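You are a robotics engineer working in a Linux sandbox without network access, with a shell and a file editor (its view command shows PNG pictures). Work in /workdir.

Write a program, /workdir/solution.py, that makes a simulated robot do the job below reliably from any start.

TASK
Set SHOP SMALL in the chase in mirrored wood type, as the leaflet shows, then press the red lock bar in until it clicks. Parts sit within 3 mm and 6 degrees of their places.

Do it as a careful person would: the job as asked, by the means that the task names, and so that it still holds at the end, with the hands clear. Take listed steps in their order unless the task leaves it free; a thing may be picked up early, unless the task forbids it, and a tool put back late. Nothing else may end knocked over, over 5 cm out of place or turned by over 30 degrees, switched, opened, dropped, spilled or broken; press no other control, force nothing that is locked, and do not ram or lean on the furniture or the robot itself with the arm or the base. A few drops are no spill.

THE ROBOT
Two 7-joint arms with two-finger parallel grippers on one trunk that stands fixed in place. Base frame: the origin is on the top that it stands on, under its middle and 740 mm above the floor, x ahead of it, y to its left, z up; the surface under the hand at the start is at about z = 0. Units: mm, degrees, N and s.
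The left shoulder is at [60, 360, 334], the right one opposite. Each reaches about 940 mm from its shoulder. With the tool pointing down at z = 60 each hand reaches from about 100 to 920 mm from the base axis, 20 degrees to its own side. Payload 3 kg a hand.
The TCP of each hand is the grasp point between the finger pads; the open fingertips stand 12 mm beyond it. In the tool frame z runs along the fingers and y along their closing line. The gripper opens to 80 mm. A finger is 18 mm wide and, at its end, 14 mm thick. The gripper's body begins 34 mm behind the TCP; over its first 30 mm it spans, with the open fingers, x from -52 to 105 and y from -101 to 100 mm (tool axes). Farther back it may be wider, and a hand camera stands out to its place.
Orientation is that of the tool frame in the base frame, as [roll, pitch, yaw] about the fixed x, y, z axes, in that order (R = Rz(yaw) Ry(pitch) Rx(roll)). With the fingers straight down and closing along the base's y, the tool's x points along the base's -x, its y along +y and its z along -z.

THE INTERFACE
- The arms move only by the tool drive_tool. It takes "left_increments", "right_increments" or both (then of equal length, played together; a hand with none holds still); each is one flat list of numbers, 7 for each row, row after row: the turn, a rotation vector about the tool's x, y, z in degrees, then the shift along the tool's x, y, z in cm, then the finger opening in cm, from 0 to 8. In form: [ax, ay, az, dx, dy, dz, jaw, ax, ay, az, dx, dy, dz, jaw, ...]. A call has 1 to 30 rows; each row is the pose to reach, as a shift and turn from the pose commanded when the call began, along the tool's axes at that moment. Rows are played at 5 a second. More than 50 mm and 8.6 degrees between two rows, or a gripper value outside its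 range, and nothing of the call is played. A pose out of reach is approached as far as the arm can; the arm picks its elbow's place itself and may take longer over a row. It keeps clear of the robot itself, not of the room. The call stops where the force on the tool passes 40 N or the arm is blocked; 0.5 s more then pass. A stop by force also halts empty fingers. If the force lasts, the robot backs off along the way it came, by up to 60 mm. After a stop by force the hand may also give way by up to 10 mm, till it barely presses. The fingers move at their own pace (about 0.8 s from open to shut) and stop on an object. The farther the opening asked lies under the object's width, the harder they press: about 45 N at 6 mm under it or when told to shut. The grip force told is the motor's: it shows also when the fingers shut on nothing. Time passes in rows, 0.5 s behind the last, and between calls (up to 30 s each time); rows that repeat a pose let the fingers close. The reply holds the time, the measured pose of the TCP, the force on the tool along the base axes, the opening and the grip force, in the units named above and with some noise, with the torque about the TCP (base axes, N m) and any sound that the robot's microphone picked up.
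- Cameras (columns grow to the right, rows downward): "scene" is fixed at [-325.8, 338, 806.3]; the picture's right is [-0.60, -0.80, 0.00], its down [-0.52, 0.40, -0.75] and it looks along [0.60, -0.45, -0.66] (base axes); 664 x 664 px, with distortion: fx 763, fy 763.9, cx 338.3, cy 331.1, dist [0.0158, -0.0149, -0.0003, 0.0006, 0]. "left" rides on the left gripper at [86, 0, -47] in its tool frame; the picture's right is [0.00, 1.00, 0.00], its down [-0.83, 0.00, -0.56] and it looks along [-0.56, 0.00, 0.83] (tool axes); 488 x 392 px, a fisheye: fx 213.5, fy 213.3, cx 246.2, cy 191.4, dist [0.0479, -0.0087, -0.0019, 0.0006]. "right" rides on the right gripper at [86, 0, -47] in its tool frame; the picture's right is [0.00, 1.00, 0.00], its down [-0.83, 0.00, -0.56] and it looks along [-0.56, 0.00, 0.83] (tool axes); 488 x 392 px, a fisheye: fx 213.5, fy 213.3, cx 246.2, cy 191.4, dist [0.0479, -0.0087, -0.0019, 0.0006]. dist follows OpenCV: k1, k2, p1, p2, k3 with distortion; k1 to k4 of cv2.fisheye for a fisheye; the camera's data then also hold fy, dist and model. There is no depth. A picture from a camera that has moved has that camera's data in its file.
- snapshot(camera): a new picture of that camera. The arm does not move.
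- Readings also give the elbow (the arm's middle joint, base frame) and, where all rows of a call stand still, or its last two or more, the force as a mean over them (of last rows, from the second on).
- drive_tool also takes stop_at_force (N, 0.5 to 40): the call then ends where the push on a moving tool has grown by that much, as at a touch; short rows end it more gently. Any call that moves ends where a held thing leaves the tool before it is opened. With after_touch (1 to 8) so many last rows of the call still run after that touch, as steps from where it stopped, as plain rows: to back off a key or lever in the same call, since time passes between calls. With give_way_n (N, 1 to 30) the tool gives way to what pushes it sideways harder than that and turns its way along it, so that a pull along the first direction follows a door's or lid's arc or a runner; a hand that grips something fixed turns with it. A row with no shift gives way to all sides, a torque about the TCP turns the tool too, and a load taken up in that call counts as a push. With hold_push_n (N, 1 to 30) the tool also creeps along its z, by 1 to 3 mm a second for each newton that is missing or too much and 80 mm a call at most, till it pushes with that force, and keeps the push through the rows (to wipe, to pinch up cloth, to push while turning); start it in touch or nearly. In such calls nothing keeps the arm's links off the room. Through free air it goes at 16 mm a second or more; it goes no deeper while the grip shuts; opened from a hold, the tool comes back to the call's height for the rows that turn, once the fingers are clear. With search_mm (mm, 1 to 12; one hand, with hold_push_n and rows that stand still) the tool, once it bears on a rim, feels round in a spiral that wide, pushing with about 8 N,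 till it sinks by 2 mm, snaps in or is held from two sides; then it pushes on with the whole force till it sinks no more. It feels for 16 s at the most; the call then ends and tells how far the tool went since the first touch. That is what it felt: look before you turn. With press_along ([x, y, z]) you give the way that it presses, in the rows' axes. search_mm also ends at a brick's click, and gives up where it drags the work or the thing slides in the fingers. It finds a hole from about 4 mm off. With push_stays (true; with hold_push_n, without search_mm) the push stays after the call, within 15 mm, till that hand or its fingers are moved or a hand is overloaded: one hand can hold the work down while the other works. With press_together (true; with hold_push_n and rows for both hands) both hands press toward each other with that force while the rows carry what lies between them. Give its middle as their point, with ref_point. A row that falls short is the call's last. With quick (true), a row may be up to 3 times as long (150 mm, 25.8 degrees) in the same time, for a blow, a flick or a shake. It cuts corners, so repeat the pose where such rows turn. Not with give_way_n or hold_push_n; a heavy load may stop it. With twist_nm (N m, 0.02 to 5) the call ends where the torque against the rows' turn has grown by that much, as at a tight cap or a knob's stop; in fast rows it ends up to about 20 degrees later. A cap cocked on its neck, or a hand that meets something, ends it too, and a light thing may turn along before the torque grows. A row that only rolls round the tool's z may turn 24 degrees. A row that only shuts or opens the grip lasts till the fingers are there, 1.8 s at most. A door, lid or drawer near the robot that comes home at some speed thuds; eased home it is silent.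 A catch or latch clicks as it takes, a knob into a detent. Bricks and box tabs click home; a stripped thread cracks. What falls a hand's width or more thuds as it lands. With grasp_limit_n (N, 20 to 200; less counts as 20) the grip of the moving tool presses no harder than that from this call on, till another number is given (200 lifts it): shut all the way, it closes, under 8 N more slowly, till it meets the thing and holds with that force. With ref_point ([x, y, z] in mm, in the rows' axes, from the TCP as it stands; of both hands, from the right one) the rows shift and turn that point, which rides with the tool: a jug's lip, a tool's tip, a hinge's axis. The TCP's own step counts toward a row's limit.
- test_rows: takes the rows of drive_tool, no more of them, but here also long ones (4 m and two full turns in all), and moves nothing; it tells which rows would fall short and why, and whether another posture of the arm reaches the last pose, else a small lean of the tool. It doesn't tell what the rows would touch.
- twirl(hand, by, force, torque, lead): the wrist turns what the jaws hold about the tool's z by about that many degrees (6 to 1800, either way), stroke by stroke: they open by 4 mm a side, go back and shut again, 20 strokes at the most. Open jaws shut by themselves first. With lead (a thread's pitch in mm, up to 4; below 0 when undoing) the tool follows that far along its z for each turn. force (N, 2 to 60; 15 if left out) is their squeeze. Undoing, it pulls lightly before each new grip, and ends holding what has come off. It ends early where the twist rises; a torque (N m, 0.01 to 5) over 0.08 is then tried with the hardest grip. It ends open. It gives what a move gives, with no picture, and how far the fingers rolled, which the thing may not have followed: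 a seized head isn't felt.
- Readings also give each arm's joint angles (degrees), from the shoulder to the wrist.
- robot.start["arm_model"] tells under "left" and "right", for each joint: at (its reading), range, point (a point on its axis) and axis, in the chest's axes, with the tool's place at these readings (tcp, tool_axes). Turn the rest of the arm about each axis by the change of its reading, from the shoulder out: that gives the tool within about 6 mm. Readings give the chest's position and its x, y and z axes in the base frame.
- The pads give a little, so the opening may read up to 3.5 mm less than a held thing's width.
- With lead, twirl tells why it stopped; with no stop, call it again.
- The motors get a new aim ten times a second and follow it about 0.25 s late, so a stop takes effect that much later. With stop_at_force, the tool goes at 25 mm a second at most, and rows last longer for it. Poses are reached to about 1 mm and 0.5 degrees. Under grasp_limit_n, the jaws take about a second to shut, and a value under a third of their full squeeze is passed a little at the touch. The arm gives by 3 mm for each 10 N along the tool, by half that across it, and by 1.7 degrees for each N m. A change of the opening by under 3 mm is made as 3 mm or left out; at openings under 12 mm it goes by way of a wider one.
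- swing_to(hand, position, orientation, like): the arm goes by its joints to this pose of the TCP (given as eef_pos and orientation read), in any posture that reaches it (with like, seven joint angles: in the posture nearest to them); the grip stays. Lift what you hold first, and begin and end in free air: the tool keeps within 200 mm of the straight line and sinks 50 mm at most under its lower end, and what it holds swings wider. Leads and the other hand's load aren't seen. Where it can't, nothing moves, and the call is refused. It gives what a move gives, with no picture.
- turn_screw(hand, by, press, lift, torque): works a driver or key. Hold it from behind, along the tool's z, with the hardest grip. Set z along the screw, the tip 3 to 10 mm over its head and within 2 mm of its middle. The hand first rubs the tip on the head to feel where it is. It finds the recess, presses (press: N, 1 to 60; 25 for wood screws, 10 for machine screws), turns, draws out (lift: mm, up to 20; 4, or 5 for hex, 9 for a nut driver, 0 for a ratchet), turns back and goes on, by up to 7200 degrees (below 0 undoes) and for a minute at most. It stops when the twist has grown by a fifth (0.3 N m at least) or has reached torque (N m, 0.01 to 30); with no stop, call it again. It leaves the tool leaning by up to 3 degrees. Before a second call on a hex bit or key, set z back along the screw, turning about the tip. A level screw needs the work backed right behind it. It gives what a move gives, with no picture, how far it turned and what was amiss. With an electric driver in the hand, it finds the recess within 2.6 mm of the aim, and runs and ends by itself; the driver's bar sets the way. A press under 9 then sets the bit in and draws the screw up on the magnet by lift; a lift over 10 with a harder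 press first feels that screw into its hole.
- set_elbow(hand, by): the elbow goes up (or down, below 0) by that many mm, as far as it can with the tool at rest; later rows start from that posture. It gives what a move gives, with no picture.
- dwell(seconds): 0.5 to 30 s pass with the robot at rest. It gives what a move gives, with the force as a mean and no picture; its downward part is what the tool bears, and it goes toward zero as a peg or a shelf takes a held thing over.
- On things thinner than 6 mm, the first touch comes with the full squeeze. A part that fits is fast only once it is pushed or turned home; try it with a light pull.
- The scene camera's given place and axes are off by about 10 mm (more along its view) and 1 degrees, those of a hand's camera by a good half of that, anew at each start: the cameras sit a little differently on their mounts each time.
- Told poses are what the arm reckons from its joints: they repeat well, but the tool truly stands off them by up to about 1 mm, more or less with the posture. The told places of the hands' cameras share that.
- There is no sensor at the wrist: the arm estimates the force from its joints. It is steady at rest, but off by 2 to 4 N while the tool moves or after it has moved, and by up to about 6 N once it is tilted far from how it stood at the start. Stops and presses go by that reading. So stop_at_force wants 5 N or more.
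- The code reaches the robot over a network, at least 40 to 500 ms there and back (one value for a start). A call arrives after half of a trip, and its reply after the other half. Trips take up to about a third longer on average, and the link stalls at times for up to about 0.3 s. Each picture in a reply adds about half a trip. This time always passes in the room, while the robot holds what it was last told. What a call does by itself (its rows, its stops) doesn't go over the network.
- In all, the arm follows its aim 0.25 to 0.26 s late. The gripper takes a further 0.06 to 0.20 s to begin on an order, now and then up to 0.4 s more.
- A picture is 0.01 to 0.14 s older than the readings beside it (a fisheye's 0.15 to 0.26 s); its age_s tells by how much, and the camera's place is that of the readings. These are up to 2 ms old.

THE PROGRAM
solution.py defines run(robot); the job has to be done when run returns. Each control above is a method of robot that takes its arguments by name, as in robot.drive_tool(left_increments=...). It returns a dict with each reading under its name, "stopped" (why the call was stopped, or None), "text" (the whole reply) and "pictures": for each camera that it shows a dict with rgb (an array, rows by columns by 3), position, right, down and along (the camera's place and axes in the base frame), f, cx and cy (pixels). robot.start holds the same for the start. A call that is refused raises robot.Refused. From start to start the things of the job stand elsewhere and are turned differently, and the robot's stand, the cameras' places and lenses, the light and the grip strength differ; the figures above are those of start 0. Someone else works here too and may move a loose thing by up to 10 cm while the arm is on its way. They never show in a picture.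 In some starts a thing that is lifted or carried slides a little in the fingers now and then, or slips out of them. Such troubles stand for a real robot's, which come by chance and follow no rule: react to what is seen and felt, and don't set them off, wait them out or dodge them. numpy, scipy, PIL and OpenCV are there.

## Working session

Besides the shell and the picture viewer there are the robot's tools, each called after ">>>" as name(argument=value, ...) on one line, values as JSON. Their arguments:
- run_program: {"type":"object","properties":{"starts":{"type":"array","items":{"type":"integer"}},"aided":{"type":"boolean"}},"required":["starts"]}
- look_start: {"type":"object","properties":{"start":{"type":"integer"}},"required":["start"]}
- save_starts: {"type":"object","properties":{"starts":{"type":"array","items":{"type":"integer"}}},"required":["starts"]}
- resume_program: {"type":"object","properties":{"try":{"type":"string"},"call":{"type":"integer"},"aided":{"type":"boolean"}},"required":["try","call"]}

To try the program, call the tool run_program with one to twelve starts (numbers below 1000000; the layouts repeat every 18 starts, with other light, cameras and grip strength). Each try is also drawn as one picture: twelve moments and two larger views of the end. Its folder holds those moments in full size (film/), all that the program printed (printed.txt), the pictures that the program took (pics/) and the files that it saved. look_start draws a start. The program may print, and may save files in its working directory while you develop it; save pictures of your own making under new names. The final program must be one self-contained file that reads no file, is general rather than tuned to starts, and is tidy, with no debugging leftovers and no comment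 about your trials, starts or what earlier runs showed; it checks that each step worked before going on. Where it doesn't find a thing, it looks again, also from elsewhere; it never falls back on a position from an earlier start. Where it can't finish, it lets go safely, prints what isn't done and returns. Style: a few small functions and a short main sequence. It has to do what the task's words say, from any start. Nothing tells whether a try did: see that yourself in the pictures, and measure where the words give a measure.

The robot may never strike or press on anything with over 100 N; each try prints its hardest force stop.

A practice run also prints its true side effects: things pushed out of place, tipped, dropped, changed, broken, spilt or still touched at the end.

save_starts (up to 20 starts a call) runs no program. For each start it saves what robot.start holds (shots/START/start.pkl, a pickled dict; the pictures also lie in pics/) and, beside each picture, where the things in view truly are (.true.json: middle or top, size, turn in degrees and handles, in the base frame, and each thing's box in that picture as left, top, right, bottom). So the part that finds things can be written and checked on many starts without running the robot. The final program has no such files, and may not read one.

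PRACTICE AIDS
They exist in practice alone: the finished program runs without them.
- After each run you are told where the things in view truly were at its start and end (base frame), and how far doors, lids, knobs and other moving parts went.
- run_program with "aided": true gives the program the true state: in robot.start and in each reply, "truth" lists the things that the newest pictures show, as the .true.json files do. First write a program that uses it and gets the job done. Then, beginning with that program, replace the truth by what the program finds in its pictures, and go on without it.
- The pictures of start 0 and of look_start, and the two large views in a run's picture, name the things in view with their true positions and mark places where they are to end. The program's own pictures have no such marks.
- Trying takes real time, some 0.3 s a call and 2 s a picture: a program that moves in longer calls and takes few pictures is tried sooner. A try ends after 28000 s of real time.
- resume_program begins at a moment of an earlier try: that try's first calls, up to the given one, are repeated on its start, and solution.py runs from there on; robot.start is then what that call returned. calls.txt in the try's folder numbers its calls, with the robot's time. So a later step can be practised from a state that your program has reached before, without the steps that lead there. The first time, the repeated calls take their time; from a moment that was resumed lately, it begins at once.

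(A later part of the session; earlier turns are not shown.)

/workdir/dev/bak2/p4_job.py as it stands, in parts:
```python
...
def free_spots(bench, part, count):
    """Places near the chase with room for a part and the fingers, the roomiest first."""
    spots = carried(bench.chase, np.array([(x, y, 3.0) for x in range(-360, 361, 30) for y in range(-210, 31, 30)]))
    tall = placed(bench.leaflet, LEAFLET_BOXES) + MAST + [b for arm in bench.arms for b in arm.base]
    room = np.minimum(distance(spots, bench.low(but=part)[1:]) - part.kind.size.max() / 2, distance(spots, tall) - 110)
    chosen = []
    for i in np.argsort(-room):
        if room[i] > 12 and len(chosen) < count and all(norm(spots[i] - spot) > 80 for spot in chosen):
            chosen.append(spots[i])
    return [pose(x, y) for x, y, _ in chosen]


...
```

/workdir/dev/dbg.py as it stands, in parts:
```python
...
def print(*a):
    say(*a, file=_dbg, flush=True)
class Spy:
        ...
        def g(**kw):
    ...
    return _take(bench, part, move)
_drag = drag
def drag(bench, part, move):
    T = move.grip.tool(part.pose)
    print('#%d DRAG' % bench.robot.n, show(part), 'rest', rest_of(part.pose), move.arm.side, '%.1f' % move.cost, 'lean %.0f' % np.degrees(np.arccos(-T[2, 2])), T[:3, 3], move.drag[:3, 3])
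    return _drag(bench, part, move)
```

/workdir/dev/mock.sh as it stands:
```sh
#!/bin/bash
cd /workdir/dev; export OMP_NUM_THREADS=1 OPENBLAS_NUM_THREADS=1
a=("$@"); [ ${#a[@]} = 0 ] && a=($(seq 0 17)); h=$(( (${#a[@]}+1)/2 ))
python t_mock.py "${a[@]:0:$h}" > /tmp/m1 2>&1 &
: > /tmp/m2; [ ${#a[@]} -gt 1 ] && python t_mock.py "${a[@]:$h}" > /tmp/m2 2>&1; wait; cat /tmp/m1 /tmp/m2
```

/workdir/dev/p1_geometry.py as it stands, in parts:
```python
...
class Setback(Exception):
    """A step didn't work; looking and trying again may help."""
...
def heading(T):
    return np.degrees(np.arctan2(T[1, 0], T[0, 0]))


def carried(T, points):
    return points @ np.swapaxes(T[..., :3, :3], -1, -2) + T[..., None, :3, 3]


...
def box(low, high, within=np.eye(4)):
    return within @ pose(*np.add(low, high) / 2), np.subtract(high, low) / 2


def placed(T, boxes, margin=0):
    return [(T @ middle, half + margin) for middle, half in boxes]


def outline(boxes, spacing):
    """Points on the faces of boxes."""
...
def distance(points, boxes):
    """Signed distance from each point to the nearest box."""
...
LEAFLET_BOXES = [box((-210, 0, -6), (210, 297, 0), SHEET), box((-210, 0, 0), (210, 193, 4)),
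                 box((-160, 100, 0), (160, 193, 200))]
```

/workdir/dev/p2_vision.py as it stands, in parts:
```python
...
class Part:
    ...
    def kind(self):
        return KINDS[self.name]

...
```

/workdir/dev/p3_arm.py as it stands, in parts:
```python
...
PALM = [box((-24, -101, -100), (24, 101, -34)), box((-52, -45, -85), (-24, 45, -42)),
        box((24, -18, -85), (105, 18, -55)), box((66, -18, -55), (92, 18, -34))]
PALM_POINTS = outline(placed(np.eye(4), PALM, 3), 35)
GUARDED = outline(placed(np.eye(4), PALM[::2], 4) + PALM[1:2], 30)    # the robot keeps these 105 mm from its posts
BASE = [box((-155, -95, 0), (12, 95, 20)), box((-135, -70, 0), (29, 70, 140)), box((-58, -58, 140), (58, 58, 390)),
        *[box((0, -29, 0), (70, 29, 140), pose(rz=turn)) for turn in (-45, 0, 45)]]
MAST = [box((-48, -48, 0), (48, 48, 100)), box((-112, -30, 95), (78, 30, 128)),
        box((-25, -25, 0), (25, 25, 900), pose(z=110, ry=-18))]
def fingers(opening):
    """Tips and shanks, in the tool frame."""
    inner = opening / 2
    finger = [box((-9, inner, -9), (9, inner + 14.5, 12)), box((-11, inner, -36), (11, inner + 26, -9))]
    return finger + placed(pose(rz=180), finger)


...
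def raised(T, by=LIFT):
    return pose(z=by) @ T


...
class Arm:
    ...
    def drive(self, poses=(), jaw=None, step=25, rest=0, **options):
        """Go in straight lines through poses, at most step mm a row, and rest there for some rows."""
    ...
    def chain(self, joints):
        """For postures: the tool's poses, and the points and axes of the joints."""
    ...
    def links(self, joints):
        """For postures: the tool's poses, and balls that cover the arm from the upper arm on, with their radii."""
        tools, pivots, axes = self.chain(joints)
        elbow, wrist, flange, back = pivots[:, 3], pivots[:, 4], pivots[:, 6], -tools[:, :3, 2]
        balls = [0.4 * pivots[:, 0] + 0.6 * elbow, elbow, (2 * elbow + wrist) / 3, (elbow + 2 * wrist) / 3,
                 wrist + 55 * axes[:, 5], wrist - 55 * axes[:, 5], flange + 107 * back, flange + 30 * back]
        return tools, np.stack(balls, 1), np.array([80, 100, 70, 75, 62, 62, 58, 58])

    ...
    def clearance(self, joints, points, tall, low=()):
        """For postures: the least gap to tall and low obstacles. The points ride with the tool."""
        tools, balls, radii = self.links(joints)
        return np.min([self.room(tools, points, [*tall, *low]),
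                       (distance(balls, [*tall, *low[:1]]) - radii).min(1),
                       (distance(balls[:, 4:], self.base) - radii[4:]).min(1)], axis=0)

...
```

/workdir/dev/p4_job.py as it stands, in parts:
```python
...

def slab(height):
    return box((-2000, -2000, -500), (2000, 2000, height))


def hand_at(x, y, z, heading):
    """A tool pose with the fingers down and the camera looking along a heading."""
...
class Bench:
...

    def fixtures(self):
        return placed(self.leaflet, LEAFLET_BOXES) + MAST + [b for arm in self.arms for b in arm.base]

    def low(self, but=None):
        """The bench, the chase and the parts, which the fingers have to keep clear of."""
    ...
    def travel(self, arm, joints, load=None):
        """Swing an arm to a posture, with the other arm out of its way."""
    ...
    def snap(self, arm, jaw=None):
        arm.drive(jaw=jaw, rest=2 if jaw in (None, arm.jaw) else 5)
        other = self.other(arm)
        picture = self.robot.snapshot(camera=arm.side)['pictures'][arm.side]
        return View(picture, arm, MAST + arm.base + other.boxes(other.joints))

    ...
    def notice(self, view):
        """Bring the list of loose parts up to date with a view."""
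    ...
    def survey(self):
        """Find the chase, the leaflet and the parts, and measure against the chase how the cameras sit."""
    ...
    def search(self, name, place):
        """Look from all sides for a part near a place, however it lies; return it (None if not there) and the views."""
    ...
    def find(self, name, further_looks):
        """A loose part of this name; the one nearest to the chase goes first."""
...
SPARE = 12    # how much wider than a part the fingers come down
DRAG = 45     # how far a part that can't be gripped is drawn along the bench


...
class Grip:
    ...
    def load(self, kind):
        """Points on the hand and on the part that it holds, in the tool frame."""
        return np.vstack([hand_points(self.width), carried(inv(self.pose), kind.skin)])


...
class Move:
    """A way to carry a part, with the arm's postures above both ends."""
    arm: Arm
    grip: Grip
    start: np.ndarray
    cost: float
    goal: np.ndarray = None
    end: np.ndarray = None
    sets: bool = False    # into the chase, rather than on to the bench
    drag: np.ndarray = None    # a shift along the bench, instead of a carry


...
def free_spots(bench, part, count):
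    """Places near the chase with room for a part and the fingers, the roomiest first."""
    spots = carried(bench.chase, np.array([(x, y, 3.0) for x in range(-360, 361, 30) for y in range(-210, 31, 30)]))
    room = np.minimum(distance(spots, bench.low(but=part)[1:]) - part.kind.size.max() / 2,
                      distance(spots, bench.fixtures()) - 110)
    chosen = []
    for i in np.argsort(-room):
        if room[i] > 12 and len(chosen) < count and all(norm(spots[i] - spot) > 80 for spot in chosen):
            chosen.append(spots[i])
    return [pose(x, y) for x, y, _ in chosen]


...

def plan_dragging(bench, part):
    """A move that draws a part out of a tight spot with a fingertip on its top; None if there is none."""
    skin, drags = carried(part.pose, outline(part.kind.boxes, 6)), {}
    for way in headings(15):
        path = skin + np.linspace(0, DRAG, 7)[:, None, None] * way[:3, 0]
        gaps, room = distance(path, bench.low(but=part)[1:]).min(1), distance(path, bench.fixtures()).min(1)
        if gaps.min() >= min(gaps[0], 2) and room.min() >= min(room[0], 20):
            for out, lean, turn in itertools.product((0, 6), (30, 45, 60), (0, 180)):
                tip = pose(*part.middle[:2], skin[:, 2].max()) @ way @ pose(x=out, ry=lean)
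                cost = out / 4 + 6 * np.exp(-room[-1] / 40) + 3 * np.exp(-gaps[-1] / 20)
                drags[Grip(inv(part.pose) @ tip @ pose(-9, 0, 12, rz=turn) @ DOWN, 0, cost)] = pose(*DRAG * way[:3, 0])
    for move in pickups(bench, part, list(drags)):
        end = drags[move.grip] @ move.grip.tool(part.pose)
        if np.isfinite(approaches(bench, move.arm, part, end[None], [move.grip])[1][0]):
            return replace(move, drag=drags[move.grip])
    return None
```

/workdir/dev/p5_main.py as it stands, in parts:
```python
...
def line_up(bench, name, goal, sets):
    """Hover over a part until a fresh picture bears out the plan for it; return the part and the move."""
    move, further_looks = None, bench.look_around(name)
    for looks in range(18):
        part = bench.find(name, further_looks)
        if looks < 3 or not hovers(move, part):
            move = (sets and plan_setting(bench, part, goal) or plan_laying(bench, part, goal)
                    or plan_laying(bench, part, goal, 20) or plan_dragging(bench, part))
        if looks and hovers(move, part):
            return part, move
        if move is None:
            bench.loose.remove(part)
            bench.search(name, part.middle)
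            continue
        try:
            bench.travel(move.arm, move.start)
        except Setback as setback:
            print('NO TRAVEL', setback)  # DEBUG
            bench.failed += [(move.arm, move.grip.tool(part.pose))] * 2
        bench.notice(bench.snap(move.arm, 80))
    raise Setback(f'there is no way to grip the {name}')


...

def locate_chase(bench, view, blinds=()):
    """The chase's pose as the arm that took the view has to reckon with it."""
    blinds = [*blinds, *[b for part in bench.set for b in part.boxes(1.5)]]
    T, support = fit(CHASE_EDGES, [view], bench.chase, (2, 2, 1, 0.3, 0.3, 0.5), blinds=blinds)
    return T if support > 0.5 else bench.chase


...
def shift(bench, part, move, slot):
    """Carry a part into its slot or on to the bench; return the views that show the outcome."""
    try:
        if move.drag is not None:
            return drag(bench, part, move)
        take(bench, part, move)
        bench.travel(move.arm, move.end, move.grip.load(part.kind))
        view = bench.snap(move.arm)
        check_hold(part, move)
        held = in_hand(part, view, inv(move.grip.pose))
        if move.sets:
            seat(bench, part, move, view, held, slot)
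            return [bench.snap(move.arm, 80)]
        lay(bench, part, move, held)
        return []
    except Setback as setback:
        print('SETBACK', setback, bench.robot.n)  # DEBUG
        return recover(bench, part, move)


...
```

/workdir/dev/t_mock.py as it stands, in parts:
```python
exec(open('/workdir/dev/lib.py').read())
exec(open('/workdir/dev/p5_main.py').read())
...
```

View /workdir/runs/039_start87/film.png

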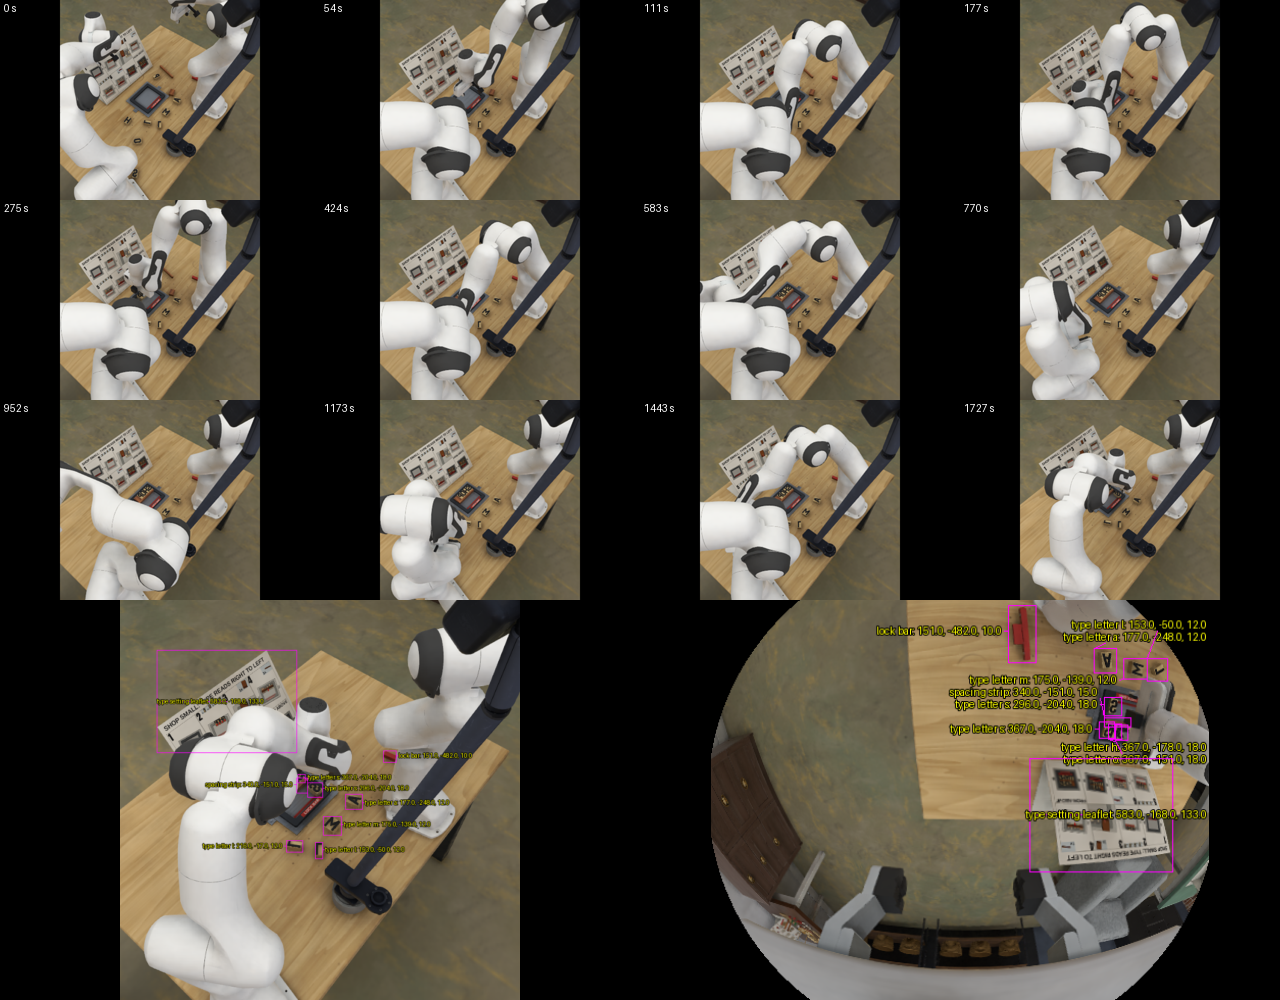

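```bash
cd /workdir/dev; cat t_calls.py; python - <<'E'
import pickle,numpy as np
d=pickle.load(open('/workdir/runs/039_start87/log.pkl','rb'))
for n,k,kw,r in d['calls']:
    if 70<=n<=90 or 114<=n<=120 or 345<=n<=350 or 418<=n<=422:
        side='left' if ('left_increments' in kw or kw.get('hand')=='left') else 'right'
        extra={a:b for a,b in r.items() if not a.startswith(('left','right','chest')) and a!='t' and b}
        print(n,k[:5],side,r[side+'_eef_pos'],r[side+'_orientation'],r[side+'_contact_force'],r[side+'_grip_width'],{a:np.round(b,1).tolist() for a,b in kw.items() if a in('position','stop_at_force','hold_push_n')},str(extra)[:330])
E
```

```text
import pickle,sys,glob
d=pickle.load(open(f'/workdir/runs/{sys.argv[1]}/log.pkl','rb'))
for n,k,kw,r in d['calls']:
    if int(sys.argv[2])<=n<=int(sys.argv[3]):
        s=kw.get('hand') or ('left' if 'left_increments' in kw else 'right')
        print(n,k[:5],s[0],r['t'],r[s+'_eef_pos'],r[s+'_orientation'],'w',r[s+'_grip_width'],'F',r[s+'_contact_force'],(r.get('stopped') or '')[:100],r.get('heard') or '')
70 swing right [236.1, 250.9, 187.6] [146.3, 13.3, -77.5] [1.2, 0.1, 1.3] 79.9 {'position': [236.1, 250.9, 188.0]} {}
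71 swing right [215.5, 201.2, 111.2] [-180.0, -59.9, 149.9] [2.2, -1.1, 0.8] 79.9 {'position': [215.5, 200.6, 111.8]} {}
72 drive right [146.8, 270.7, 82.3] [179.8, -59.8, 150.2] [2.5, -0.9, 0.0] 79.9 {} {}
73 drive right [146.8, 270.7, 82.3] [179.8, -59.8, 150.1] [2.5, -0.9, -0.1] 79.9 {} {}
75 swing right [486.3, 51.5, 266.7] [142.0, -29.5, -175.8] [2.2, 0.8, 1.1] 79.9 {'position': [485.9, 52.6, 266.4]} {}
76 swing right [549.3, -332.9, 408.2] [155.7, -1.8, -175.9] [2.2, -0.7, 1.2] 79.9 {'position': [549.0, -334.2, 408.5]} {}
77 swing right [314.5, -612.8, 515.6] [-179.9, 0.1, -179.8] [0.5, 1.7, 1.1] 79.9 {'position': [313.3, -613.3, 515.8]} {}
78 swing left [381.2, 373.5, 237.3] [-165.5, -26.9, 160.2] [1.5, 1.1, -0.8] 79.9 {'position': [380.6, 373.6, 237.1]} {}
79 drive left [151.1, 276.8, 80.2] [-178.0, -58.1, 149.8] [0.7, -0.3, -1.0] 79.9 {} {}
80 drive left [150.9, 277.0, 80.1] [-177.9, -58.1, 149.8] [0.6, -0.2, -0.9] 79.9 {} {}
82 swing left [139.3, 275.4, 77.3] [180.0, -60.0, 134.8] [0.6, -0.1, -0.6] 79.9 {'position': [138.9, 275.1, 76.8]} {}
83 drive left [139.4, 275.4, 77.3] [180.0, -60.0, 134.8] [0.6, -0.1, -0.7] 79.9 {} {}
85 drive left [138.7, 274.8, 51.4] [-179.9, -60.2, 135.2] [1.7, -0.8, 0.6] 0.0 {} {}
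86 drive left [138.9, 275.1, 37.2] [-179.9, -60.1, 134.9] [-0.2, -1.5, 1.4] 0.0 {'stop_at_force': 6} {'stopped': "stopped in row 8 (left hand): the force on the tool changed by as much as was asked; the commanded pose now lies on the row's line, as far along as the tool got", 'stopped in row 8 (left hand)': "the force on the tool changed by as much as was asked; the commanded pose now lies on the row's line, as far along as the
87 drive left [170.5, 243.5, 29.2] [-179.9, -60.1, 134.8] [-0.2, 0.8, 0.9] 0.0 {'hold_push_n': 7} {}
88 drive left [170.6, 243.5, 29.2] [-179.9, -60.1, 134.8] [0.0, 0.6, 0.9] 0.0 {} {}
89 drive left [170.2, 244.0, 99.7] [-179.9, -59.8, 134.8] [-0.1, 0.0, 0.8] 0.0 {} {}
90 swing left [193.4, 167.0, 173.2] [-150.3, 5.0, 24.5] [0.5, 1.2, 0.9] 0.0 {'position': [193.1, 167.0, 173.0]} {}
114 swing right [227.1, 193.8, 97.5] [-179.7, -52.5, 151.3] [1.8, -1.6, 0.3] 79.9 {'position': [227.1, 194.4, 97.5]} {}
115 drive right [148.4, 273.6, 63.1] [-179.9, -52.5, 151.6] [2.5, -0.3, 1.2] 79.9 {} {}
116 drive right [148.6, 273.4, 63.3] [-179.9, -52.5, 151.7] [2.6, -0.3, 1.1] 79.9 {} {}
118 drive right [147.8, 274.2, 57.2] [-179.9, -52.5, 151.2] [2.8, 0.1, -0.8] 54.1 {} {}
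119 drive right [147.5, 274.3, 45.1] [-179.9, -52.5, 151.2] [2.0, -1.2, 0.6] 54.1 {'stop_at_force': 8} {}
120 drive right [147.5, 274.3, 45.2] [-179.9, -52.5, 151.2] [1.9, -1.1, 0.6] 54.1 {} {}
345 drive right [138.7, 277.2, 76.7] [179.9, -60.1, 135.3] [3.2, -0.7, -0.7] 79.9 {} {}
347 drive right [139.5, 276.5, 51.4] [179.9, -60.0, 134.9] [5.2, -2.0, 2.6] 0.0 {} {}
348 drive right [139.1, 276.1, 50.7] [180.0, -60.0, 134.9] [4.7, -2.1, 0.0] 0.0 {'stop_at_force': 6} {'stopped': "stopped in row 3 (right hand): the force on the tool changed by as much as was asked (hand on the robot's body); the commanded pose now lies on the row's line, as far along as the tool got", 'stopped in row 3 (right hand)': "the force on the tool changed by as much as was asked (hand on the robot's body); the comman
349 drive right [170.4, 245.0, 25.0] [-180.0, -60.1, 134.9] [2.7, 0.3, -0.1] 0.0 {'hold_push_n': 7} {}
350 drive right [170.3, 245.1, 25.2] [179.9, -60.0, 135.0] [2.7, 0.3, -0.2] 0.0 {} {}
419 drive right [139.1, 275.9, 51.8] [-179.7, -59.7, 134.5] [3.2, -2.5, -1.0] 0.0 {} {}
420 drive right [139.5, 276.4, 48.7] [-179.9, -59.8, 134.7] [3.0, -1.5, -1.2] 0.0 {'stop_at_force': 6} {'stopped': "stopped in row 4 (right hand): the force on the tool changed by as much as was asked (hand on the robot's body); the commanded pose now lies on the row's line, as far along as the tool got", 'stopped in row 4 (right hand)': "the force on the tool changed by as much as was asked (hand on the robot's body); the comman
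421 drive right [169.9, 245.4, 22.3] [180.0, -59.7, 134.9] [2.1, 2.3, 3.5] 0.0 {'hold_push_n': 7} {}
422 drive right [169.9, 245.3, 22.2] [180.0, -59.6, 135.0] [2.2, 2.2, 3.3] 0.0 {} {}
```

```bash
cd /workdir/dev; ls ../runs/*/probe.pkl; cat > t_guard.py <<'E'
exec(open('/workdir/dev/lib.py').read())
res=pickle.load(open(sorted(glob.glob('/workdir/runs/*/probe.pkl'))[-1],'rb'))
post=[box((60,360,0),(60,360,90))]
G={'palm':PALM[:1],'back':PALM[1:2],'arm':PALM[2:3],'cam':PALM[3:]}
print(res[0][6][:600])
for name,az,z,yw,lean,jaw,t,T in res:
    if name=='lbase' and T is not None and az==-45:
        d={k:distance(carried(T,outline(v,4)),post).min() for k,v in G.items()}; d['tip']=distance(carried(T,outline(fingers(jaw*10)[::2],4)),post).min()
        print(az,z,yw,lean,jaw,'r=%.0f'%norm(T[:2,3]-(60,360)),{k:round(v) for k,v in d.items()},t[t.find('(row'):][7:70])
E
python t_guard.py
```

```text
../runs/026_start0/probe.pkl
right hand would fall short: row 4 (row 4: the arm would meet the robot's body; short by 172.0 mm and 0.0 degrees; no clear posture reaches the last pose from here)
-45 15 0 0 3.0 r=215 {'palm': 191, 'back': 239, 'arm': 110, 'cam': 123, 'tip': 207}  the arm would meet the robot's body; short by 175.0 mm and 0.0
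-45 15 0 0 8.0 r=215 {'palm': 191, 'back': 239, 'arm': 110, 'cam': 123, 'tip': 210}  the arm would meet the robot's body; short by 175.0 mm and 0.0
-45 15 0 30 3.0 r=165 {'palm': 161, 'back': 207, 'arm': 105, 'cam': 102, 'tip': 152}  the arm would meet the robot's body; short by 125.0 mm and 0.0
-45 15 0 30 8.0 r=165 {'palm': 161, 'back': 207, 'arm': 105, 'cam': 102, 'tip': 156}  the arm would meet the robot's body; short by 125.0 mm and 0.0
-45 15 0 55 3.0 r=120 {'palm': 134, 'back': 168, 'arm': 113, 'cam': 97, 'tip': 106}  the arm would meet the robot's body; short by 80.0 mm and 0.0 
-45 15 0 55 8.0 r=120 {'palm': 134, 'back': 168, 'arm': 113, 'cam': 97, 'tip': 112}  the arm would meet the robot's body; short by 80.0 mm and 0.0 
-45 15 90 0 3.0 r=209 {'palm': 108, 'back': 166, 'arm': 193, 'cam': 202, 'tip': 180}  the arm would meet the robot's body; short by 169.0 mm and 0.0
-45 15 90 0 8.0 r=209 {'palm': 108, 'back': 166, 'arm': 193, 'cam': 202, 'tip': 155}  the arm would meet the robot's body; short by 169.0 mm and 0.0
-45 15 90 30 3.0 r=171 {'palm': 101, 'back': 155, 'arm': 184, 'cam': 185, 'tip': 139}  the arm would meet the robot's body; short by 131.0 mm and 0.0
-45 15 90 30 8.0 r=171 {'palm': 101, 'back': 155, 'arm': 184, 'cam': 185, 'tip': 118}  the arm would meet the robot's body; short by 131.0 mm and 0.0
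-45 15 90 55 3.0 r=146 {'palm': 119, 'back': 156, 'arm': 182, 'cam': 176, 'tip': 119}  the arm would meet the robot's body; short by 106.0 mm and 0.0
-45 15 90 55 8.0 r=146 {'palm': 119, 'back': 156, 'arm': 182, 'cam': 176, 'tip': 105}  the arm would meet the robot's body; short by 106.0 mm and 0.0
-45 15 180 0 3.0 r=157 {'palm': 133, 'back': 105, 'arm': 181, 'cam': 223, 'tip': 149}  the arm would meet the other arm; short by 117.0 mm and 0.0 de
-45 15 180 30 3.0 r=128 {'palm': 124, 'back': 104, 'arm': 176, 'cam': 202, 'tip': 115}  the arm would meet the robot's body; short by 88.0 mm and 0.0 
-45 15 180 55 3.0 r=98 {'palm': 112, 'back': 103, 'arm': 157, 'cam': 165, 'tip': 84}  the arm would meet the robot's body; short by 58.0 mm and 0.0 
-45 60 0 0 3.0 r=215 {'palm': 191, 'back': 239, 'arm': 113, 'cam': 123, 'tip': 207}  the arm would meet the robot's body; short by 175.0 mm and 0.0
-45 60 0 55 3.0 r=111 {'palm': 125, 'back': 159, 'arm': 129, 'cam': 108, 'tip': 97}  the arm would meet the robot's body; short by 71.0 mm and 0.0 
-45 60 90 0 3.0 r=209 {'palm': 108, 'back': 166, 'arm': 194, 'cam': 202, 'tip': 180}  the arm would meet the robot's body; short by 169.0 mm and 0.0
-45 60 90 55 3.0 r=146 {'palm': 137, 'back': 159, 'arm': 183, 'cam': 176, 'tip': 119}  the arm would meet the robot's body; short by 106.0 mm and 0.0
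-45 60 180 0 3.0 r=188 {'palm': 164, 'back': 137, 'arm': 213, 'cam': 254, 'tip': 180}  the arm would meet the other arm; short by 148.0 mm and 0.0 de
-45 60 180 55 3.0 r=111 {'palm': 125, 'back': 121, 'arm': 170, 'cam': 177, 'tip': 97}  the arm would meet the robot's body; short by 71.0 mm and 0.0 
-45 150 0 0 3.0 r=198 {'palm': 198, 'back': 244, 'arm': 148, 'cam': 142, 'tip': 196}  the arm would meet the other arm; short by 158.0 mm and 0.0 de
-45 150 0 55 3.0 r=113 {'palm': 161, 'back': 174, 'arm': 182, 'cam': 169, 'tip': 116}  the arm would meet the other arm; short by 73.0 mm and 0.0 deg
-45 150 90 0 3.0 r=198 {'palm': 135, 'back': 185, 'arm': 215, 'cam': 214, 'tip': 175}  the arm would meet the other arm; short by 158.0 mm and 0.0 de
-45 150 90 55 3.0 r=110 {'palm': 159, 'back': 168, 'arm': 181, 'cam': 172, 'tip': 113}  the arm would meet the other arm; short by 70.0 mm and 0.0 deg
-45 150 180 0 3.0 r=198 {'palm': 198, 'back': 178, 'arm': 250, 'cam': 280, 'tip': 196}  the arm would meet the other arm; short by 158.0 mm and 0.0 de
-45 150 180 55 3.0 r=113 {'palm': 161, 'back': 169, 'arm': 186, 'cam': 181, 'tip': 116}  the arm would meet the other arm; short by 73.0 mm and 0.0 deg
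```

```bash
cd /workdir/runs; python - <<'E'
import glob,re,collections
st=collections.Counter(); rows=[]
for f in sorted(glob.glob('0[23]*/dbg.txt')):
    if int(f[:3])<27 or f.startswith('039'): continue
    L=open(f).read().split('\n'); idx=[i for i,l in enumerate(L) if ' take ' in l]
    for k,(a,b) in enumerate(zip(idx,idx[1:]+[len(L)])):
        m=re.search(r'#(\d+) take (\w+)\(([-\d.]+),([-\d.]+).*lean (\d+)',L[a]); blk='\n'.join(L[a:b])
        slip='slipped out' in blk; lean=int(m[5]); key='0' if lean<10 else '10-40' if lean<40 else '40+'
        st[key,slip]+=1
        if slip:
            s=re.search(r'search \w+ \[(.*?)\].*true (.*)',blk); n=re.search(r'slipped out (\d+)',blk)
            rows.append((f[:11],k,m[2],m[3],m[4],lean,int(n[1])-int(m[1]),s and ' '.join(s[1].split()),s and s[2][:46]))
print(st)
for r in rows: print(*r)
E
```

```text
Counter({('0', False): 1064, ('10-40', False): 187, ('40+', False): 21, ('0', True): 10, ('10-40', True): 6, ('40+', True): 2})
028_start7/ 0 S 491.0 11.0 0 4 491. 11.2 99.4 [([498.0, 12.0, 12.0], 173.0, 0)]
029_start11 8 P 501.3 -432.6 0 4 501.1 -433.2 100. [([499.0, -433.0, 12.0], 0.0, 0)]
030_start26 28 L 213.9 -113.6 0 4 213.7 -114.2 99.5 [([299.0, -54.0, 18.0], -72.0, 0), ([223.0, -1
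030_start28 7 S 350.1 198.6 0 10 350.6 198. 100.2 []
030_start28 10 M 461.7 381.0 0 4 461.6 380.8 100.4 [([457.0, 376.0, 12.0], 94.0, 0)]
033_start37 3 P 459.9 164.9 0 4 460.4 164.5 100. [([459.0, 164.0, 12.0], 60.0, 0)]
033_start37 7 S 595.7 150.4 8 12 609.3 160.4 100.2 [([596.0, 150.0, 12.0], -56.0, 0)]
033_start37 17 bar 196.0 -141.5 23 4 206.3 -149.6 100.8 [([203.0, -146.0, 10.0], 52.0, 90)]
034_start29 1 S 110.7 -208.1 15 10 375. -344.4 100. [([380.0, -352.0, 12.0], -87.0, 0), ([439.0, -
034_start29 3 H -78.9 -186.2 30 19 450.4 -271. 100.1 [([457.0, -265.0, 12.0], 39.0, 0)]
034_start29 13 M 24.0 -95.2 23 4 25.9 -98.1 99.6 [([27.0, -98.0, 12.0], 21.0, 0)]
034_start29 16 A 131.6 15.8 15 10 363.9 -313.2 99.9 [([368.0, -294.0, 12.0], -5.0, 0)]
034_start29 25 bar 415.8 -389.1 8 8 495.1 -340.8 99.9 [([502.0, -347.0, 10.0], -134.0, 90)]
034_start42 9 S 330.2 278.6 0 11 296.1 -98. 99.8 [([366.0, -104.0, 18.0], 90.0, 0), ([296.0, -9
034_start46 12 L 171.6 399.4 52 4 183.8 394.6 100.3 [([189.0, 394.0, 10.0], -94.0, 90)]
035_start46 12 L 171.3 399.1 52 4 184.3 393.3 99.7 [([190.0, 384.0, 12.0], -169.0, 0)]
035_start60 15 bar 83.2 -219.3 0 4 75.7 -170.6 100.4 [([81.0, -216.0, 10.0], -69.0, 90)]
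037_start74 14 bar 379.7 139.6 22 4 388.5 129.4 100.2 [([387.0, 132.0, 10.0], 46.0, 90)]
```

```bash
cd /workdir/dev; cat > x_drag.py <<'E'
def job(bench):
    bench.survey()
    variants = [('hold', 7, 60), ('hold', 14, 60), ('pos', 2, 60), ('pos', 4, 60), ('pos', 3, 45), ('hold', 12, 45), ('pos', 3, 30), ('pos', 3, 60), ('hold', 12, 60), ('pos', 3, 45)]
    _pick = pickups
    for (how, amount, lean), name in zip(variants, ['S', 'H', 'O', 'P', 'M', 'A', 'L', 'block', 'bar', 'strip']):
        globals()['pickups'] = lambda b, p, G: _pick(b, p, [g for g in G if abs(np.degrees(np.arccos(-g.tool(p.pose)[2, 2])) - lean) < 3])
        try:
            for _ in range(2):
                part = bench.find(name, iter(()))
                move = plan_dragging(bench, part)
                if move is None: raise Setback('none')
                bench.travel(move.arm, move.start)
                if _ == 0: bench.notice(bench.snap(move.arm, 80))
            arm, tool = move.arm, move.grip.tool(part.pose)
            arm.drive([raised(tool, 15)], 0, rest=5)
            r = arm.drive([raised(tool, -7)], step=2.5, stop_at_force=6)
            z0 = arm.tool[2, 3]; f0 = r[arm.side + '_contact_force']
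            try:
                if how == 'hold':
                    down = (-arm.tool[2, :3]).tolist()
                    r = arm.drive(rest=5, hold_push_n=amount, press_along=down); f1 = r[arm.side + '_contact_force']; z1 = arm.tool[2, 3]
                    r = arm.drive([move.drag @ arm.tool], step=3, hold_push_n=amount, press_along=down)
                else:
                    low = raised(arm.tool, -amount)
                    r = arm.drive([low, move.drag @ low], step=3); f1 = z1 = 0
            except Setback as e: print('  sb', e)
            z2 = arm.tool[2, 3]; f2 = bench.robot.last[arm.side + '_contact_force']
            arm.drive([raised(arm.tool)], step=12)
            bench.notice(bench.snap(arm, 80))
            t = min(bench.robot.truth, key=lambda t: norm(np.subtract(t['centre'], part.middle + move.drag[:3, 3] / 2)))
            print(how, amount, lean, name, 'planned z %.1f touch %.1f pressed %.1f end %.1f' % (tool[2, 3], z0, z1, z2), f0, f1, f2, 'wanted', move.drag[:2, 3], 'got', (t['centre'] - part.middle)[:2], t['tilt'], 'turn %.0f' % (t['yaw'] - heading(part.pose)))
        except Setback as e: print(how, amount, lean, name, e)
E
./mk.sh p1_geometry.py p2_vision.py p3_arm.py p4_job.py p5_main.py dbg.py x_job.py x_drag.py
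```

```text
built
```

>>> run_program(starts=[0,1], aided=true)

```text
start 0: the program ran to its end; ended at 311 s after 166 calls; force stops 0; side effects: none; picture: runs/040_start0/film.png
truly, at the start (base frame, mm): type letter s middle [154.0, 72.0, 12.0], turned -139.0 degrees; type letter h middle [566.0, 221.0, 12.0], turned -111.0 degrees; type letter o middle [283.0, 16.0, 12.0], turned -52.0 degrees; type letter p middle [397.0, 154.0, 12.0], turned -87.0 degrees; type letter s middle [404.0, 13.0, 12.0], turned 56.0 degrees; type letter m middle [562.0, 155.0, 12.0], turned 139.0 degrees; type letter a middle [236.0, -219.0, 12.0], turned -84.0 degrees; type letter l middle [136.0, 157.0, 12.0], turned 152.0 degrees; type letter l middle [320.0, 227.0, 12.0], turned -82.0 degrees; spacing block middle [300.0, -401.0, 9.0], turned -155.0 degrees; spacing strip middle [256.0, -299.0, 9.0], turned -171.0 degrees; lock bar middle [577.0, -453.0, 10.0], turned 119.0 degrees; type setting leaflet middle [605.0, -124.0, 133.0], turned -81.0 degrees
truly, at the end (base frame, mm): type letter s middle [154.0, 72.0, 12.0], turned -139.0 degrees; type letter o middle [283.0, 16.0, 12.0], turned -53.0 degrees; type letter p middle [398.0, 154.0, 12.0], turned -92.0 degrees; type letter s middle [404.0, 13.0, 12.0], turned 56.0 degrees; type letter a middle [236.0, -212.0, 12.0], turned -84.0 degrees; type letter l middle [136.0, 157.0, 12.0], turned 152.0 degrees; type letter l middle [346.0, 253.0, 12.0], turned -82.0 degrees; spacing block middle [301.0, -401.0, 9.0], turned -147.0 degrees; spacing strip middle [286.0, -315.0, 9.0], turned -171.0 degrees; lock bar middle [599.0, -492.0, 10.0], turned 119.0 degrees; type setting leaflet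 middle [605.0, -124.0, 133.0], turned -81.0 degrees
DONE
cpu 31 searches 0

start 1: the program ran to its end; ended at 315 s after 168 calls; force stops 0; side effects: none; picture: runs/040_start1/film.png
truly, at the start (base frame, mm): type letter s middle [246.0, 0.0, 12.0], turned -5.0 degrees; type letter h middle [303.0, 168.0, 12.0], turned -132.0 degrees; type letter o middle [373.0, 242.0, 12.0], turned 105.0 degrees; type letter p middle [460.0, 165.0, 12.0], turned 60.0 degrees; type letter s middle [596.0, 150.0, 12.0], turned -56.0 degrees; type letter m middle [456.0, 33.0, 12.0], turned -105.0 degrees; type letter a middle [230.0, 126.0, 12.0], turned -9.0 degrees; type letter l middle [393.0, 117.0, 12.0], turned 95.0 degrees; type letter l middle [336.0, 66.0, 12.0], turned 145.0 degrees; spacing block middle [236.0, -285.0, 9.0], turned 15.0 degrees; spacing strip middle [285.0, -476.0, 9.0], turned -98.0 degrees; lock bar middle [181.0, -154.0, 10.0], turned 46.0 degrees; type setting leaflet middle [633.0, -114.0, 133.0], turned -86.0 degrees
truly, at the end (base frame, mm): type letter s middle [246.0, 0.0, 12.0], turned -5.0 degrees; type letter h middle [303.0, 168.0, 12.0], turned -132.0 degrees; type letter o middle [373.0, 241.0, 12.0], turned 105.0 degrees; type letter p middle [459.0, 164.0, 12.0], turned 60.0 degrees; type letter s middle [596.0, 150.0, 12.0], turned -56.0 degrees; type letter a middle [229.0, 130.0, 12.0], turned -5.0 degrees; type letter l middle [393.0, 117.0, 12.0], turned 95.0 degrees; type letter l middle [314.0, 77.0, 10.0], turned -32.0 degrees; spacing block middle [231.0, -287.0, 9.0], turned 16.0 degrees; spacing strip middle [282.0, -481.0, 5.0], turned -98.0 degrees; lock bar middle [202.0, -116.0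, 10.0], turned 46.0 degrees
DONE
cpu 47 searches 0
```

```bash
cd /workdir/runs; cut -c1-230 040_*/dbg.txt
```

```text
  sb the right hand fell short
hold 7 60 S planned z 36.8 touch 37.3 pressed 37.1 end 25.8 [0.8, -0.7, 1.5] [0.6, -1.0, 5.7] [1.0, -0.4, 1.0] wanted [-31.8  31.8] got [-1.1  0.4] 0 turn 0
  sb the left hand fell short
hold 14 60 H planned z 36.8 touch 37.1 pressed 36.8 end 21.4 [0.6, -4.9, -0.4] [0.2, -5.6, 14.3] [-7.0, -9.9, 11.7] wanted [31.8 31.8] got [ -6.5 -20.4] 0 turn -168
pos 2 60 O planned z 36.8 touch 37.3 pressed 0.0 end 35.5 [0.2, 1.2, 1.7] 0 [-0.1, 0.5, 1.2] wanted [ 0. 45.] got [-1.1  0.3] 0 turn -181
pos 4 60 P planned z 36.8 touch 37.4 pressed 0.0 end 32.8 [0.5, -4.7, -0.9] 0 [1.1, -4.0, -2.8] wanted [31.8 31.8] got [ 0.5 -0.4] 0 turn -6
pos 3 45 M none
  sb the right hand fell short
hold 12 45 A planned z 37.9 touch 38.2 pressed 38.0 end 24.5 [1.2, 2.3, 2.6] [0.3, 0.5, 10.4] [1.3, 0.6, 0.5] wanted [ 0. 45.] got [-0.7  7.4] 0 turn 1
pos 3 30 L planned z 37.9 touch 38.2 pressed 0.0 end 37.7 [0.9, 1.8, 1.4] 0 [-0.6, 0.3, 3.7] wanted [31.8 31.8] got [25.3 26.1] 0 turn -0
pos 3 60 block planned z 31.9 touch 31.8 pressed 0.0 end 29.0 [-1.4, 0.8, -0.9] 0 [-1.0, 1.6, -1.0] wanted [ 43.5 -11.6] got [1.4 0.7] 0 turn -172
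hold 12 60 bar planned z 34.4 touch 33.5 pressed 33.4 end 33.2 [-0.2, -0.5, 0.9] [-3.9, 0.4, 12.6] [-2.7, 1.6, 10.2] wanted [ 22.5 -39. ] got [ 22.3 -38.2] 90 turn 0
pos 3 45 strip planned z 33.1 touch 32.8 pressed 0.0 end 32.6 [-0.6, 0.9, -0.3] 0 [-7.3, 3.8, 12.5] wanted [ 39.  -22.5] got [ 29.8 -15.6] 0 turn -180
hold 7 60 S none
   #58 t=118 drive_tool stopped in row 4 (left hand): the arm was blocked (forearm on something outside); the comm None
   #59 t=120 drive_tool stopped in row 2 (left hand): the arm was blocked (forearm on something outside); the comm None
   #60 t=120 drive_tool stopped in row 2 (left hand): the arm was blocked (forearm on something outside); the comm None
   #61 t=122 drive_tool stopped in row 2 (left hand): the arm was blocked (forearm on something outside); the comm None
hold 14 60 H planned z 36.8 touch 51.5 pressed 51.5 end 64.3 [-3.3, 1.6, 1.3] [-3.3, 1.5, 1.3] [-3.8, 2.9, -1.2] wanted [-11.6  43.5] got [ 0.4 -0.1] 0 turn -180
pos 2 60 O planned z 36.8 touch 37.1 pressed 0.0 end 35.2 [-4.5, 0.4, 3.6] 0 [-5.0, -0.6, 1.5] wanted [43.5 11.6] got [ 0.1 -0.6] 0 turn -0
pos 4 60 P planned z 36.8 touch 37.3 pressed 0.0 end 32.6 [-4.3, 1.5, 2.5] 0 [-5.2, 0.3, 0.8] wanted [22.5 39. ] got [-0.5 -0.9] 0 turn 0
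pos 3 45 M planned z 37.9 touch 38.3 pressed 0.0 end 35.3 [0.7, -3.9, 2.4] 0 [0.7, -3.9, 1.1] wanted [-31.8  31.8] got [-9.4 -6.6] 0 turn -3
hold 12 45 A planned z 37.9 touch 38.2 pressed 38.0 end 32.8 [-0.8, -0.5, 2.4] [-2.5, 1.6, 12.9] [-2.0, 0.5, 0.9] wanted [ 31.8 -31.8] got [-1.2  3.8] 0 turn 3
pos 3 30 L planned z 37.9 touch 38.4 pressed 0.0 end 35.3 [1.6, -4.0, 1.1] 0 [2.1, -2.2, 0.9] wanted [-43.5  11.6] got [-22.   11.3] 90 turn -177
pos 3 60 block planned z 31.8 touch 32.2 pressed 0.0 end 28.9 [-2.2, -1.0, 2.2] 0 [-2.6, -0.3, -0.3] wanted [45.  0.] got [-4.5 -1.6] 0 turn 0
hold 12 60 bar planned z 34.1 touch 33.4 pressed 33.2 end 33.6 [0.7, -3.1, 0.3] [2.3, -3.3, 12.9] [-1.7, -8.5, 14.5] wanted [22.5 39. ] got [20.7 38. ] 90 turn -0
pos 3 45 strip planned z 33.0 touch 33.1 pressed 0.0 end 29.7 [-0.5, -0.9, 0.3] 0 [-3.0, 2.5, 0.4] wanted [ 39.  -22.5] got [-2.4 -5.4] 90 turn -180
```

```bash
cd /workdir/dev; python t_calls.py 040_start1 54 63 | cut -c1-220; cat > t_block.py <<'E'
exec(open('/workdir/dev/lib.py').read())
b,V,d=load('040_start1')
for n,k,kw,r in d['calls']:
    if 55<=n<=61:
        a=b.arms[0]; J=np.array([r['left_joint angles']]); T,balls,rad=a.links(J); _,piv,ax=a.chain(J)
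        print(n,J[0],'ball z - r',balls[0,:,2]-rad,'leaflet',distance(balls[0],placed(b.leaflet,LEAFLET_BOXES))-rad,'base',distance(balls[0],a.base)-rad)
print(balls[0], piv[0], ax[0])
E
python t_block.py; ls ../runs/040_start1/film
```

```text
54 swing l 112.2 [343.5, 130.1, 111.6] [151.4, 16.3, 1.6] w 80.0 F [-2.7, 1.2, -1.0]  
55 swing l 113.9 [375.0, 153.1, 104.8] [144.8, -11.6, -14.6] w 80.0 F [-1.6, 0.3, -2.0]  
56 swing l 115.6 [359.9, 168.2, 96.1] [149.8, -39.5, -33.4] w 80.0 F [-1.9, 0.9, 0.6]  
57 swing l 117.2 [301.1, 174.1, 77.4] [-180.0, -59.9, -75.2] w 80.0 F [-3.2, 1.5, -0.7]  
58 drive l 118.5 [301.6, 173.7, 51.5] [-179.8, -59.9, -74.8] w 0.0 F [-3.3, 1.5, 1.3] stopped in row 4 (left hand): the arm was blocked (forearm on something outside); the commanded pose 
59 drive l 119.5 [301.5, 173.7, 51.5] [-179.9, -59.9, -74.7] w 0.0 F [-3.3, 1.6, 1.3] stopped in row 2 (left hand): the arm was blocked (forearm on something outside); the commanded pose 
60 drive l 120.4 [301.5, 173.7, 51.5] [-179.9, -59.9, -74.7] w 0.0 F [-3.3, 1.5, 1.3] stopped in row 2 (left hand): the arm was blocked (forearm on something outside); the commanded pose 
61 drive l 122.1 [301.0, 173.6, 64.3] [-179.8, -60.1, -74.9] w 0.0 F [-3.8, 2.9, -1.2] stopped in row 2 (left hand): the arm was blocked (forearm on something outside); the commanded pose 
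62 drive l 123.5 [300.4, 173.3, 104.3] [-179.9, -60.1, -74.9] w 0.0 F [-2.7, 1.0, -1.4]  
63 drive l 125.6 [300.5, 173.3, 104.2] [-179.8, -60.2, -74.9] w 80.0 F [-2.8, 1.0, -1.3]  
55 [ -73.7   56.4   65.1  159.   -81.2   14.2 -133.5] ball z - r [341.4 379.7 324.  233.2 147.1 173.9 212.7 151.1] leaflet [590.  615.1 529.1 408.3 284.3 333.4 260.1 211.7] base [ 22.6 131.5  98.9 101.2 202.1 105.2 197.5 207. ]
56 [ -78.6   66.2   55.2  156.3 -123.4    6.5 -137. ] ball z - r [304.5 318.2 265.4 177.6 116.   99.5 176.1 124.8] leaflet [602.2 640.1 551.6 428.  298.4 350.  307.9 247. ] base [ 36.7 142.5 111.6  93.8 190.1  80.8 146.  163.4]
57 [ -85.    76.3   44.8  155.3 -157.7   -0.1 -149.9] ball z - r [264.6 251.8 202.9 119.   76.9  29.2 123.   84.3] leaflet [616.2 665.8 575.4 450.  319.7 368.1 355.4 290.4] base [ 50.8 158.1 110.   66.4 145.6  46.6  73.6  92.1]
58 [ -84.4   80.3   41.3  152.2 -160.7    0.6 -150.8] ball z - r [249.1 225.9 176.8  92.7  49.9   3.3  97.   58.3] leaflet [611.5 659.2 569.1 443.6 314.3 364.9 346.1 281. ] base [ 51.1 158.6 109.8  64.8 143.2  43.7  66.9  91.9]
59 [ -84.4   80.3   41.3  152.2 -160.7    0.6 -150.8] ball z - r [249.1 225.9 176.8  92.7  49.9   3.3  97.   58.3] leaflet [611.5 659.2 569.1 443.6 314.3 364.9 346.1 281. ] base [ 51.1 158.6 109.8  64.8 143.2  43.7  66.9  91.9]
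60 [ -84.4   80.3   41.3  152.2 -160.7    0.6 -150.8] ball z - r [249.1 225.9 176.8  92.7  49.9   3.3  97.   58.3] leaflet [611.5 659.2 569.1 443.6 314.3 364.9 346.1 281. ] base [ 51.1 158.6 109.8  64.8 143.2  43.7  66.9  91.9]
61 [ -84.9   78.6   42.9  153.8 -159.7    0.3 -150.2] ball z - r [255.7 237.  188.4 104.9  63.1  15.5 109.4  71. ] leaflet [614.3 663.1 572.7 447.3 317.5 366.3 351.4 285.9] base [ 51.3 158.8 109.8  64.9 143.6  44.6  68.6  91.3]
[[110.6 549.3 335.7]
 [144.4 675.5 337. ]
 [191.5 582.  258.4]
 [238.7 488.5 179.9]
 [335.4 394.4 125.1]
 [236.3 395.6  77.5]
 [253.5 346.8 167.4]
 [271.1 282.5 129. ]] [[ 59.9 360.  333.8]
 [ 59.9 360.  333.8]
 [ 87.4 668.6 396.2]
 [144.4 675.5 337. ]
 [285.9 395.  101.3]
 [285.9 395.  101.3]
 [277.9 257.4 114.1]] [[ 0.   0.  -1. ]
 [-1.   0.1  0. ]
 [-0.1 -1.  -0.2]
 [-0.7  0.2 -0.7]
 [-0.2  0.8  0.5]
 [ 0.9 -0.   0.4]
 [-0.2  0.8  0.5]]
00_0s.png
01_18s.png
02_43s.png
03_62s.png
04_87s.png
05_114s.png
06_140s.png
07_169s.png
08_202s.png
09_238s.png
10_283s.png
11_315s.png
```

```bash
cd /workdir/dev; python - <<'E'
def sub(f, old, new):
    s=open(f).read(); assert s.count(old)==1,(f,old,s.count(old)); open(f,'w').write(s.replace(old,new))
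def cut(f, a, b):
    s=open(f).read(); i=s.index(a); j=s.index(b,i) if b else len(s); open(f,'w').write(s[:i]+s[j:])
p3,p4,p5='p3_arm.py','p4_job.py','p5_main.py'
cut(p4,'def plan_dragging',None)
sub(p4,"DRAG = 45     # how far a part that can't be gripped is drawn along the bench\n","")
sub(p4,"    drag: np.ndarray = None    # a shift along the bench, instead of a carry\n","")
sub(p4,'''    def fixtures(self):
        return placed(self.leaflet, LEAFLET_BOXES) + MAST + [b for arm in self.arms for b in arm.base]

''','')
sub(p4,'''    room = np.minimum(distance(spots, bench.low(but=part)[1:]) - part.kind.size.max() / 2,
                      distance(spots, bench.fixtures()) - 110)
''','''    tall = placed(bench.leaflet, LEAFLET_BOXES) + MAST + [b for arm in bench.arms for b in arm.base]
    room = np.minimum(distance(spots, bench.low(but=part)[1:]) - part.kind.size.max() / 2, distance(spots, tall) - 110)
''')
cut(p5,'def drag(','def locate_chase(')
sub(p5," or plan_dragging(bench, part))",")")
sub(p5,'''        if move.drag is not None:
            return drag(bench, part, move)
''','')
cut('dbg.py','_drag = drag',None)
sub(p3,"(distance(balls, [*tall, *low[:1]]) - radii).min(1),","(distance(balls, [*tall, *low[:1], slab(25)]) - radii).min(1),")
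sub(p3,"GUARDED = outline(placed(np.eye(4), PALM[::2], 4) + PALM[1:2], 30)    # the robot keeps these 105 mm from its posts\n",
"# The robot keeps these points of a hand 105 mm from the posts in its bases.\nGUARDED = outline(placed(np.eye(4), PALM[::2], 4) + PALM[1:2] + placed(np.eye(4), PALM[3:], -3), 30)\n")
sub(p4,'''def slab(height):
    return box((-2000, -2000, -500), (2000, 2000, height))


''','')
sub('p1_geometry.py','''def placed(T, boxes''','''def slab(height):
    return box((-2000, -2000, -500), (2000, 2000, height))


def placed(T, boxes''')
E
for f in p?_*.py; do diff bak2/$f $f; done; time timeout 560 ./mock.sh | cut -c1-230
```

```text
70a71,74
> def slab(height):
>     return box((-2000, -2000, -500), (2000, 2000, height))
> 
> 
10,11c10,13
< GUARDED = outline(placed(np.eye(4), PALM[::2], 4) + PALM[1:2], 30)    # the robot keeps these 105 mm from its posts
< BASE = [box((-155, -95, 0), (72, 95, 20)), box((-135, -70, 0), (62, 70, 140)), box((-58, -58, 0), (58, 58, 390))]
---
> # The robot keeps these points of a hand 105 mm from the posts in its bases.
> GUARDED = outline(placed(np.eye(4), PALM[::2], 4) + PALM[1:2] + placed(np.eye(4), PALM[3:], -3), 30)
> BASE = [box((-155, -95, 0), (12, 95, 20)), box((-135, -70, 0), (29, 70, 140)), box((-58, -58, 140), (58, 58, 390)),
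>         *[box((0, -29, 0), (70, 29, 140), pose(rz=turn)) for turn in (-45, 0, 45)]]
145c147
<                        (distance(balls, [*tall, *low[:1]]) - radii).min(1),
---
>                        (distance(balls, [*tall, *low[:1], slab(25)]) - radii).min(1),
3,6d2
< def slab(height):
<     return box((-2000, -2000, -500), (2000, 2000, height))
< 
< 
15a12
> WORK_AREA = 650    # what seems to lie farther from the chase than this is the floor or the furniture
94c91,92
<         found, kept = find_parts(view, self.blinds()), []
---
>         found = [part for part in find_parts(view, self.blinds()) if norm(part.middle - self.chase[:3, 3]) < WORK_AREA]
>         kept = []
152,154c150,151
<     def looks(self, name):
<         """Ever wider looks for a part: where it went missing, over the whole bench, and closely place by place."""
<         last = self.missed.get(name, self.chase[:3, 3])
---
>     def look_again(self, name):
>         """A look for a part where it went missing."""
155a153
>             last = self.missed[name]
159a158,161
> 
>     def look_around(self, name):
>         """Ever closer looks for a part: over the whole bench, then place by place."""
>         last = self.missed.get(name, self.chase[:3, 3])
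166c168
<     def find(self, name):
---
>     def find(self, name, further_looks):
168c170
<         for _ in itertools.chain([None], self.looks(name)):
---
>         for _ in itertools.chain([None], self.look_again(name), further_looks):
5,7c5,7
<     move = None
<     for looks in range(12):
<         part = bench.find(name)
---
>     move, further_looks = None, bench.look_around(name)
>     for looks in range(18):
>         part = bench.find(name, further_looks)
real	9m20.014s
user	0m0.006s
sys	0m0.012s
```

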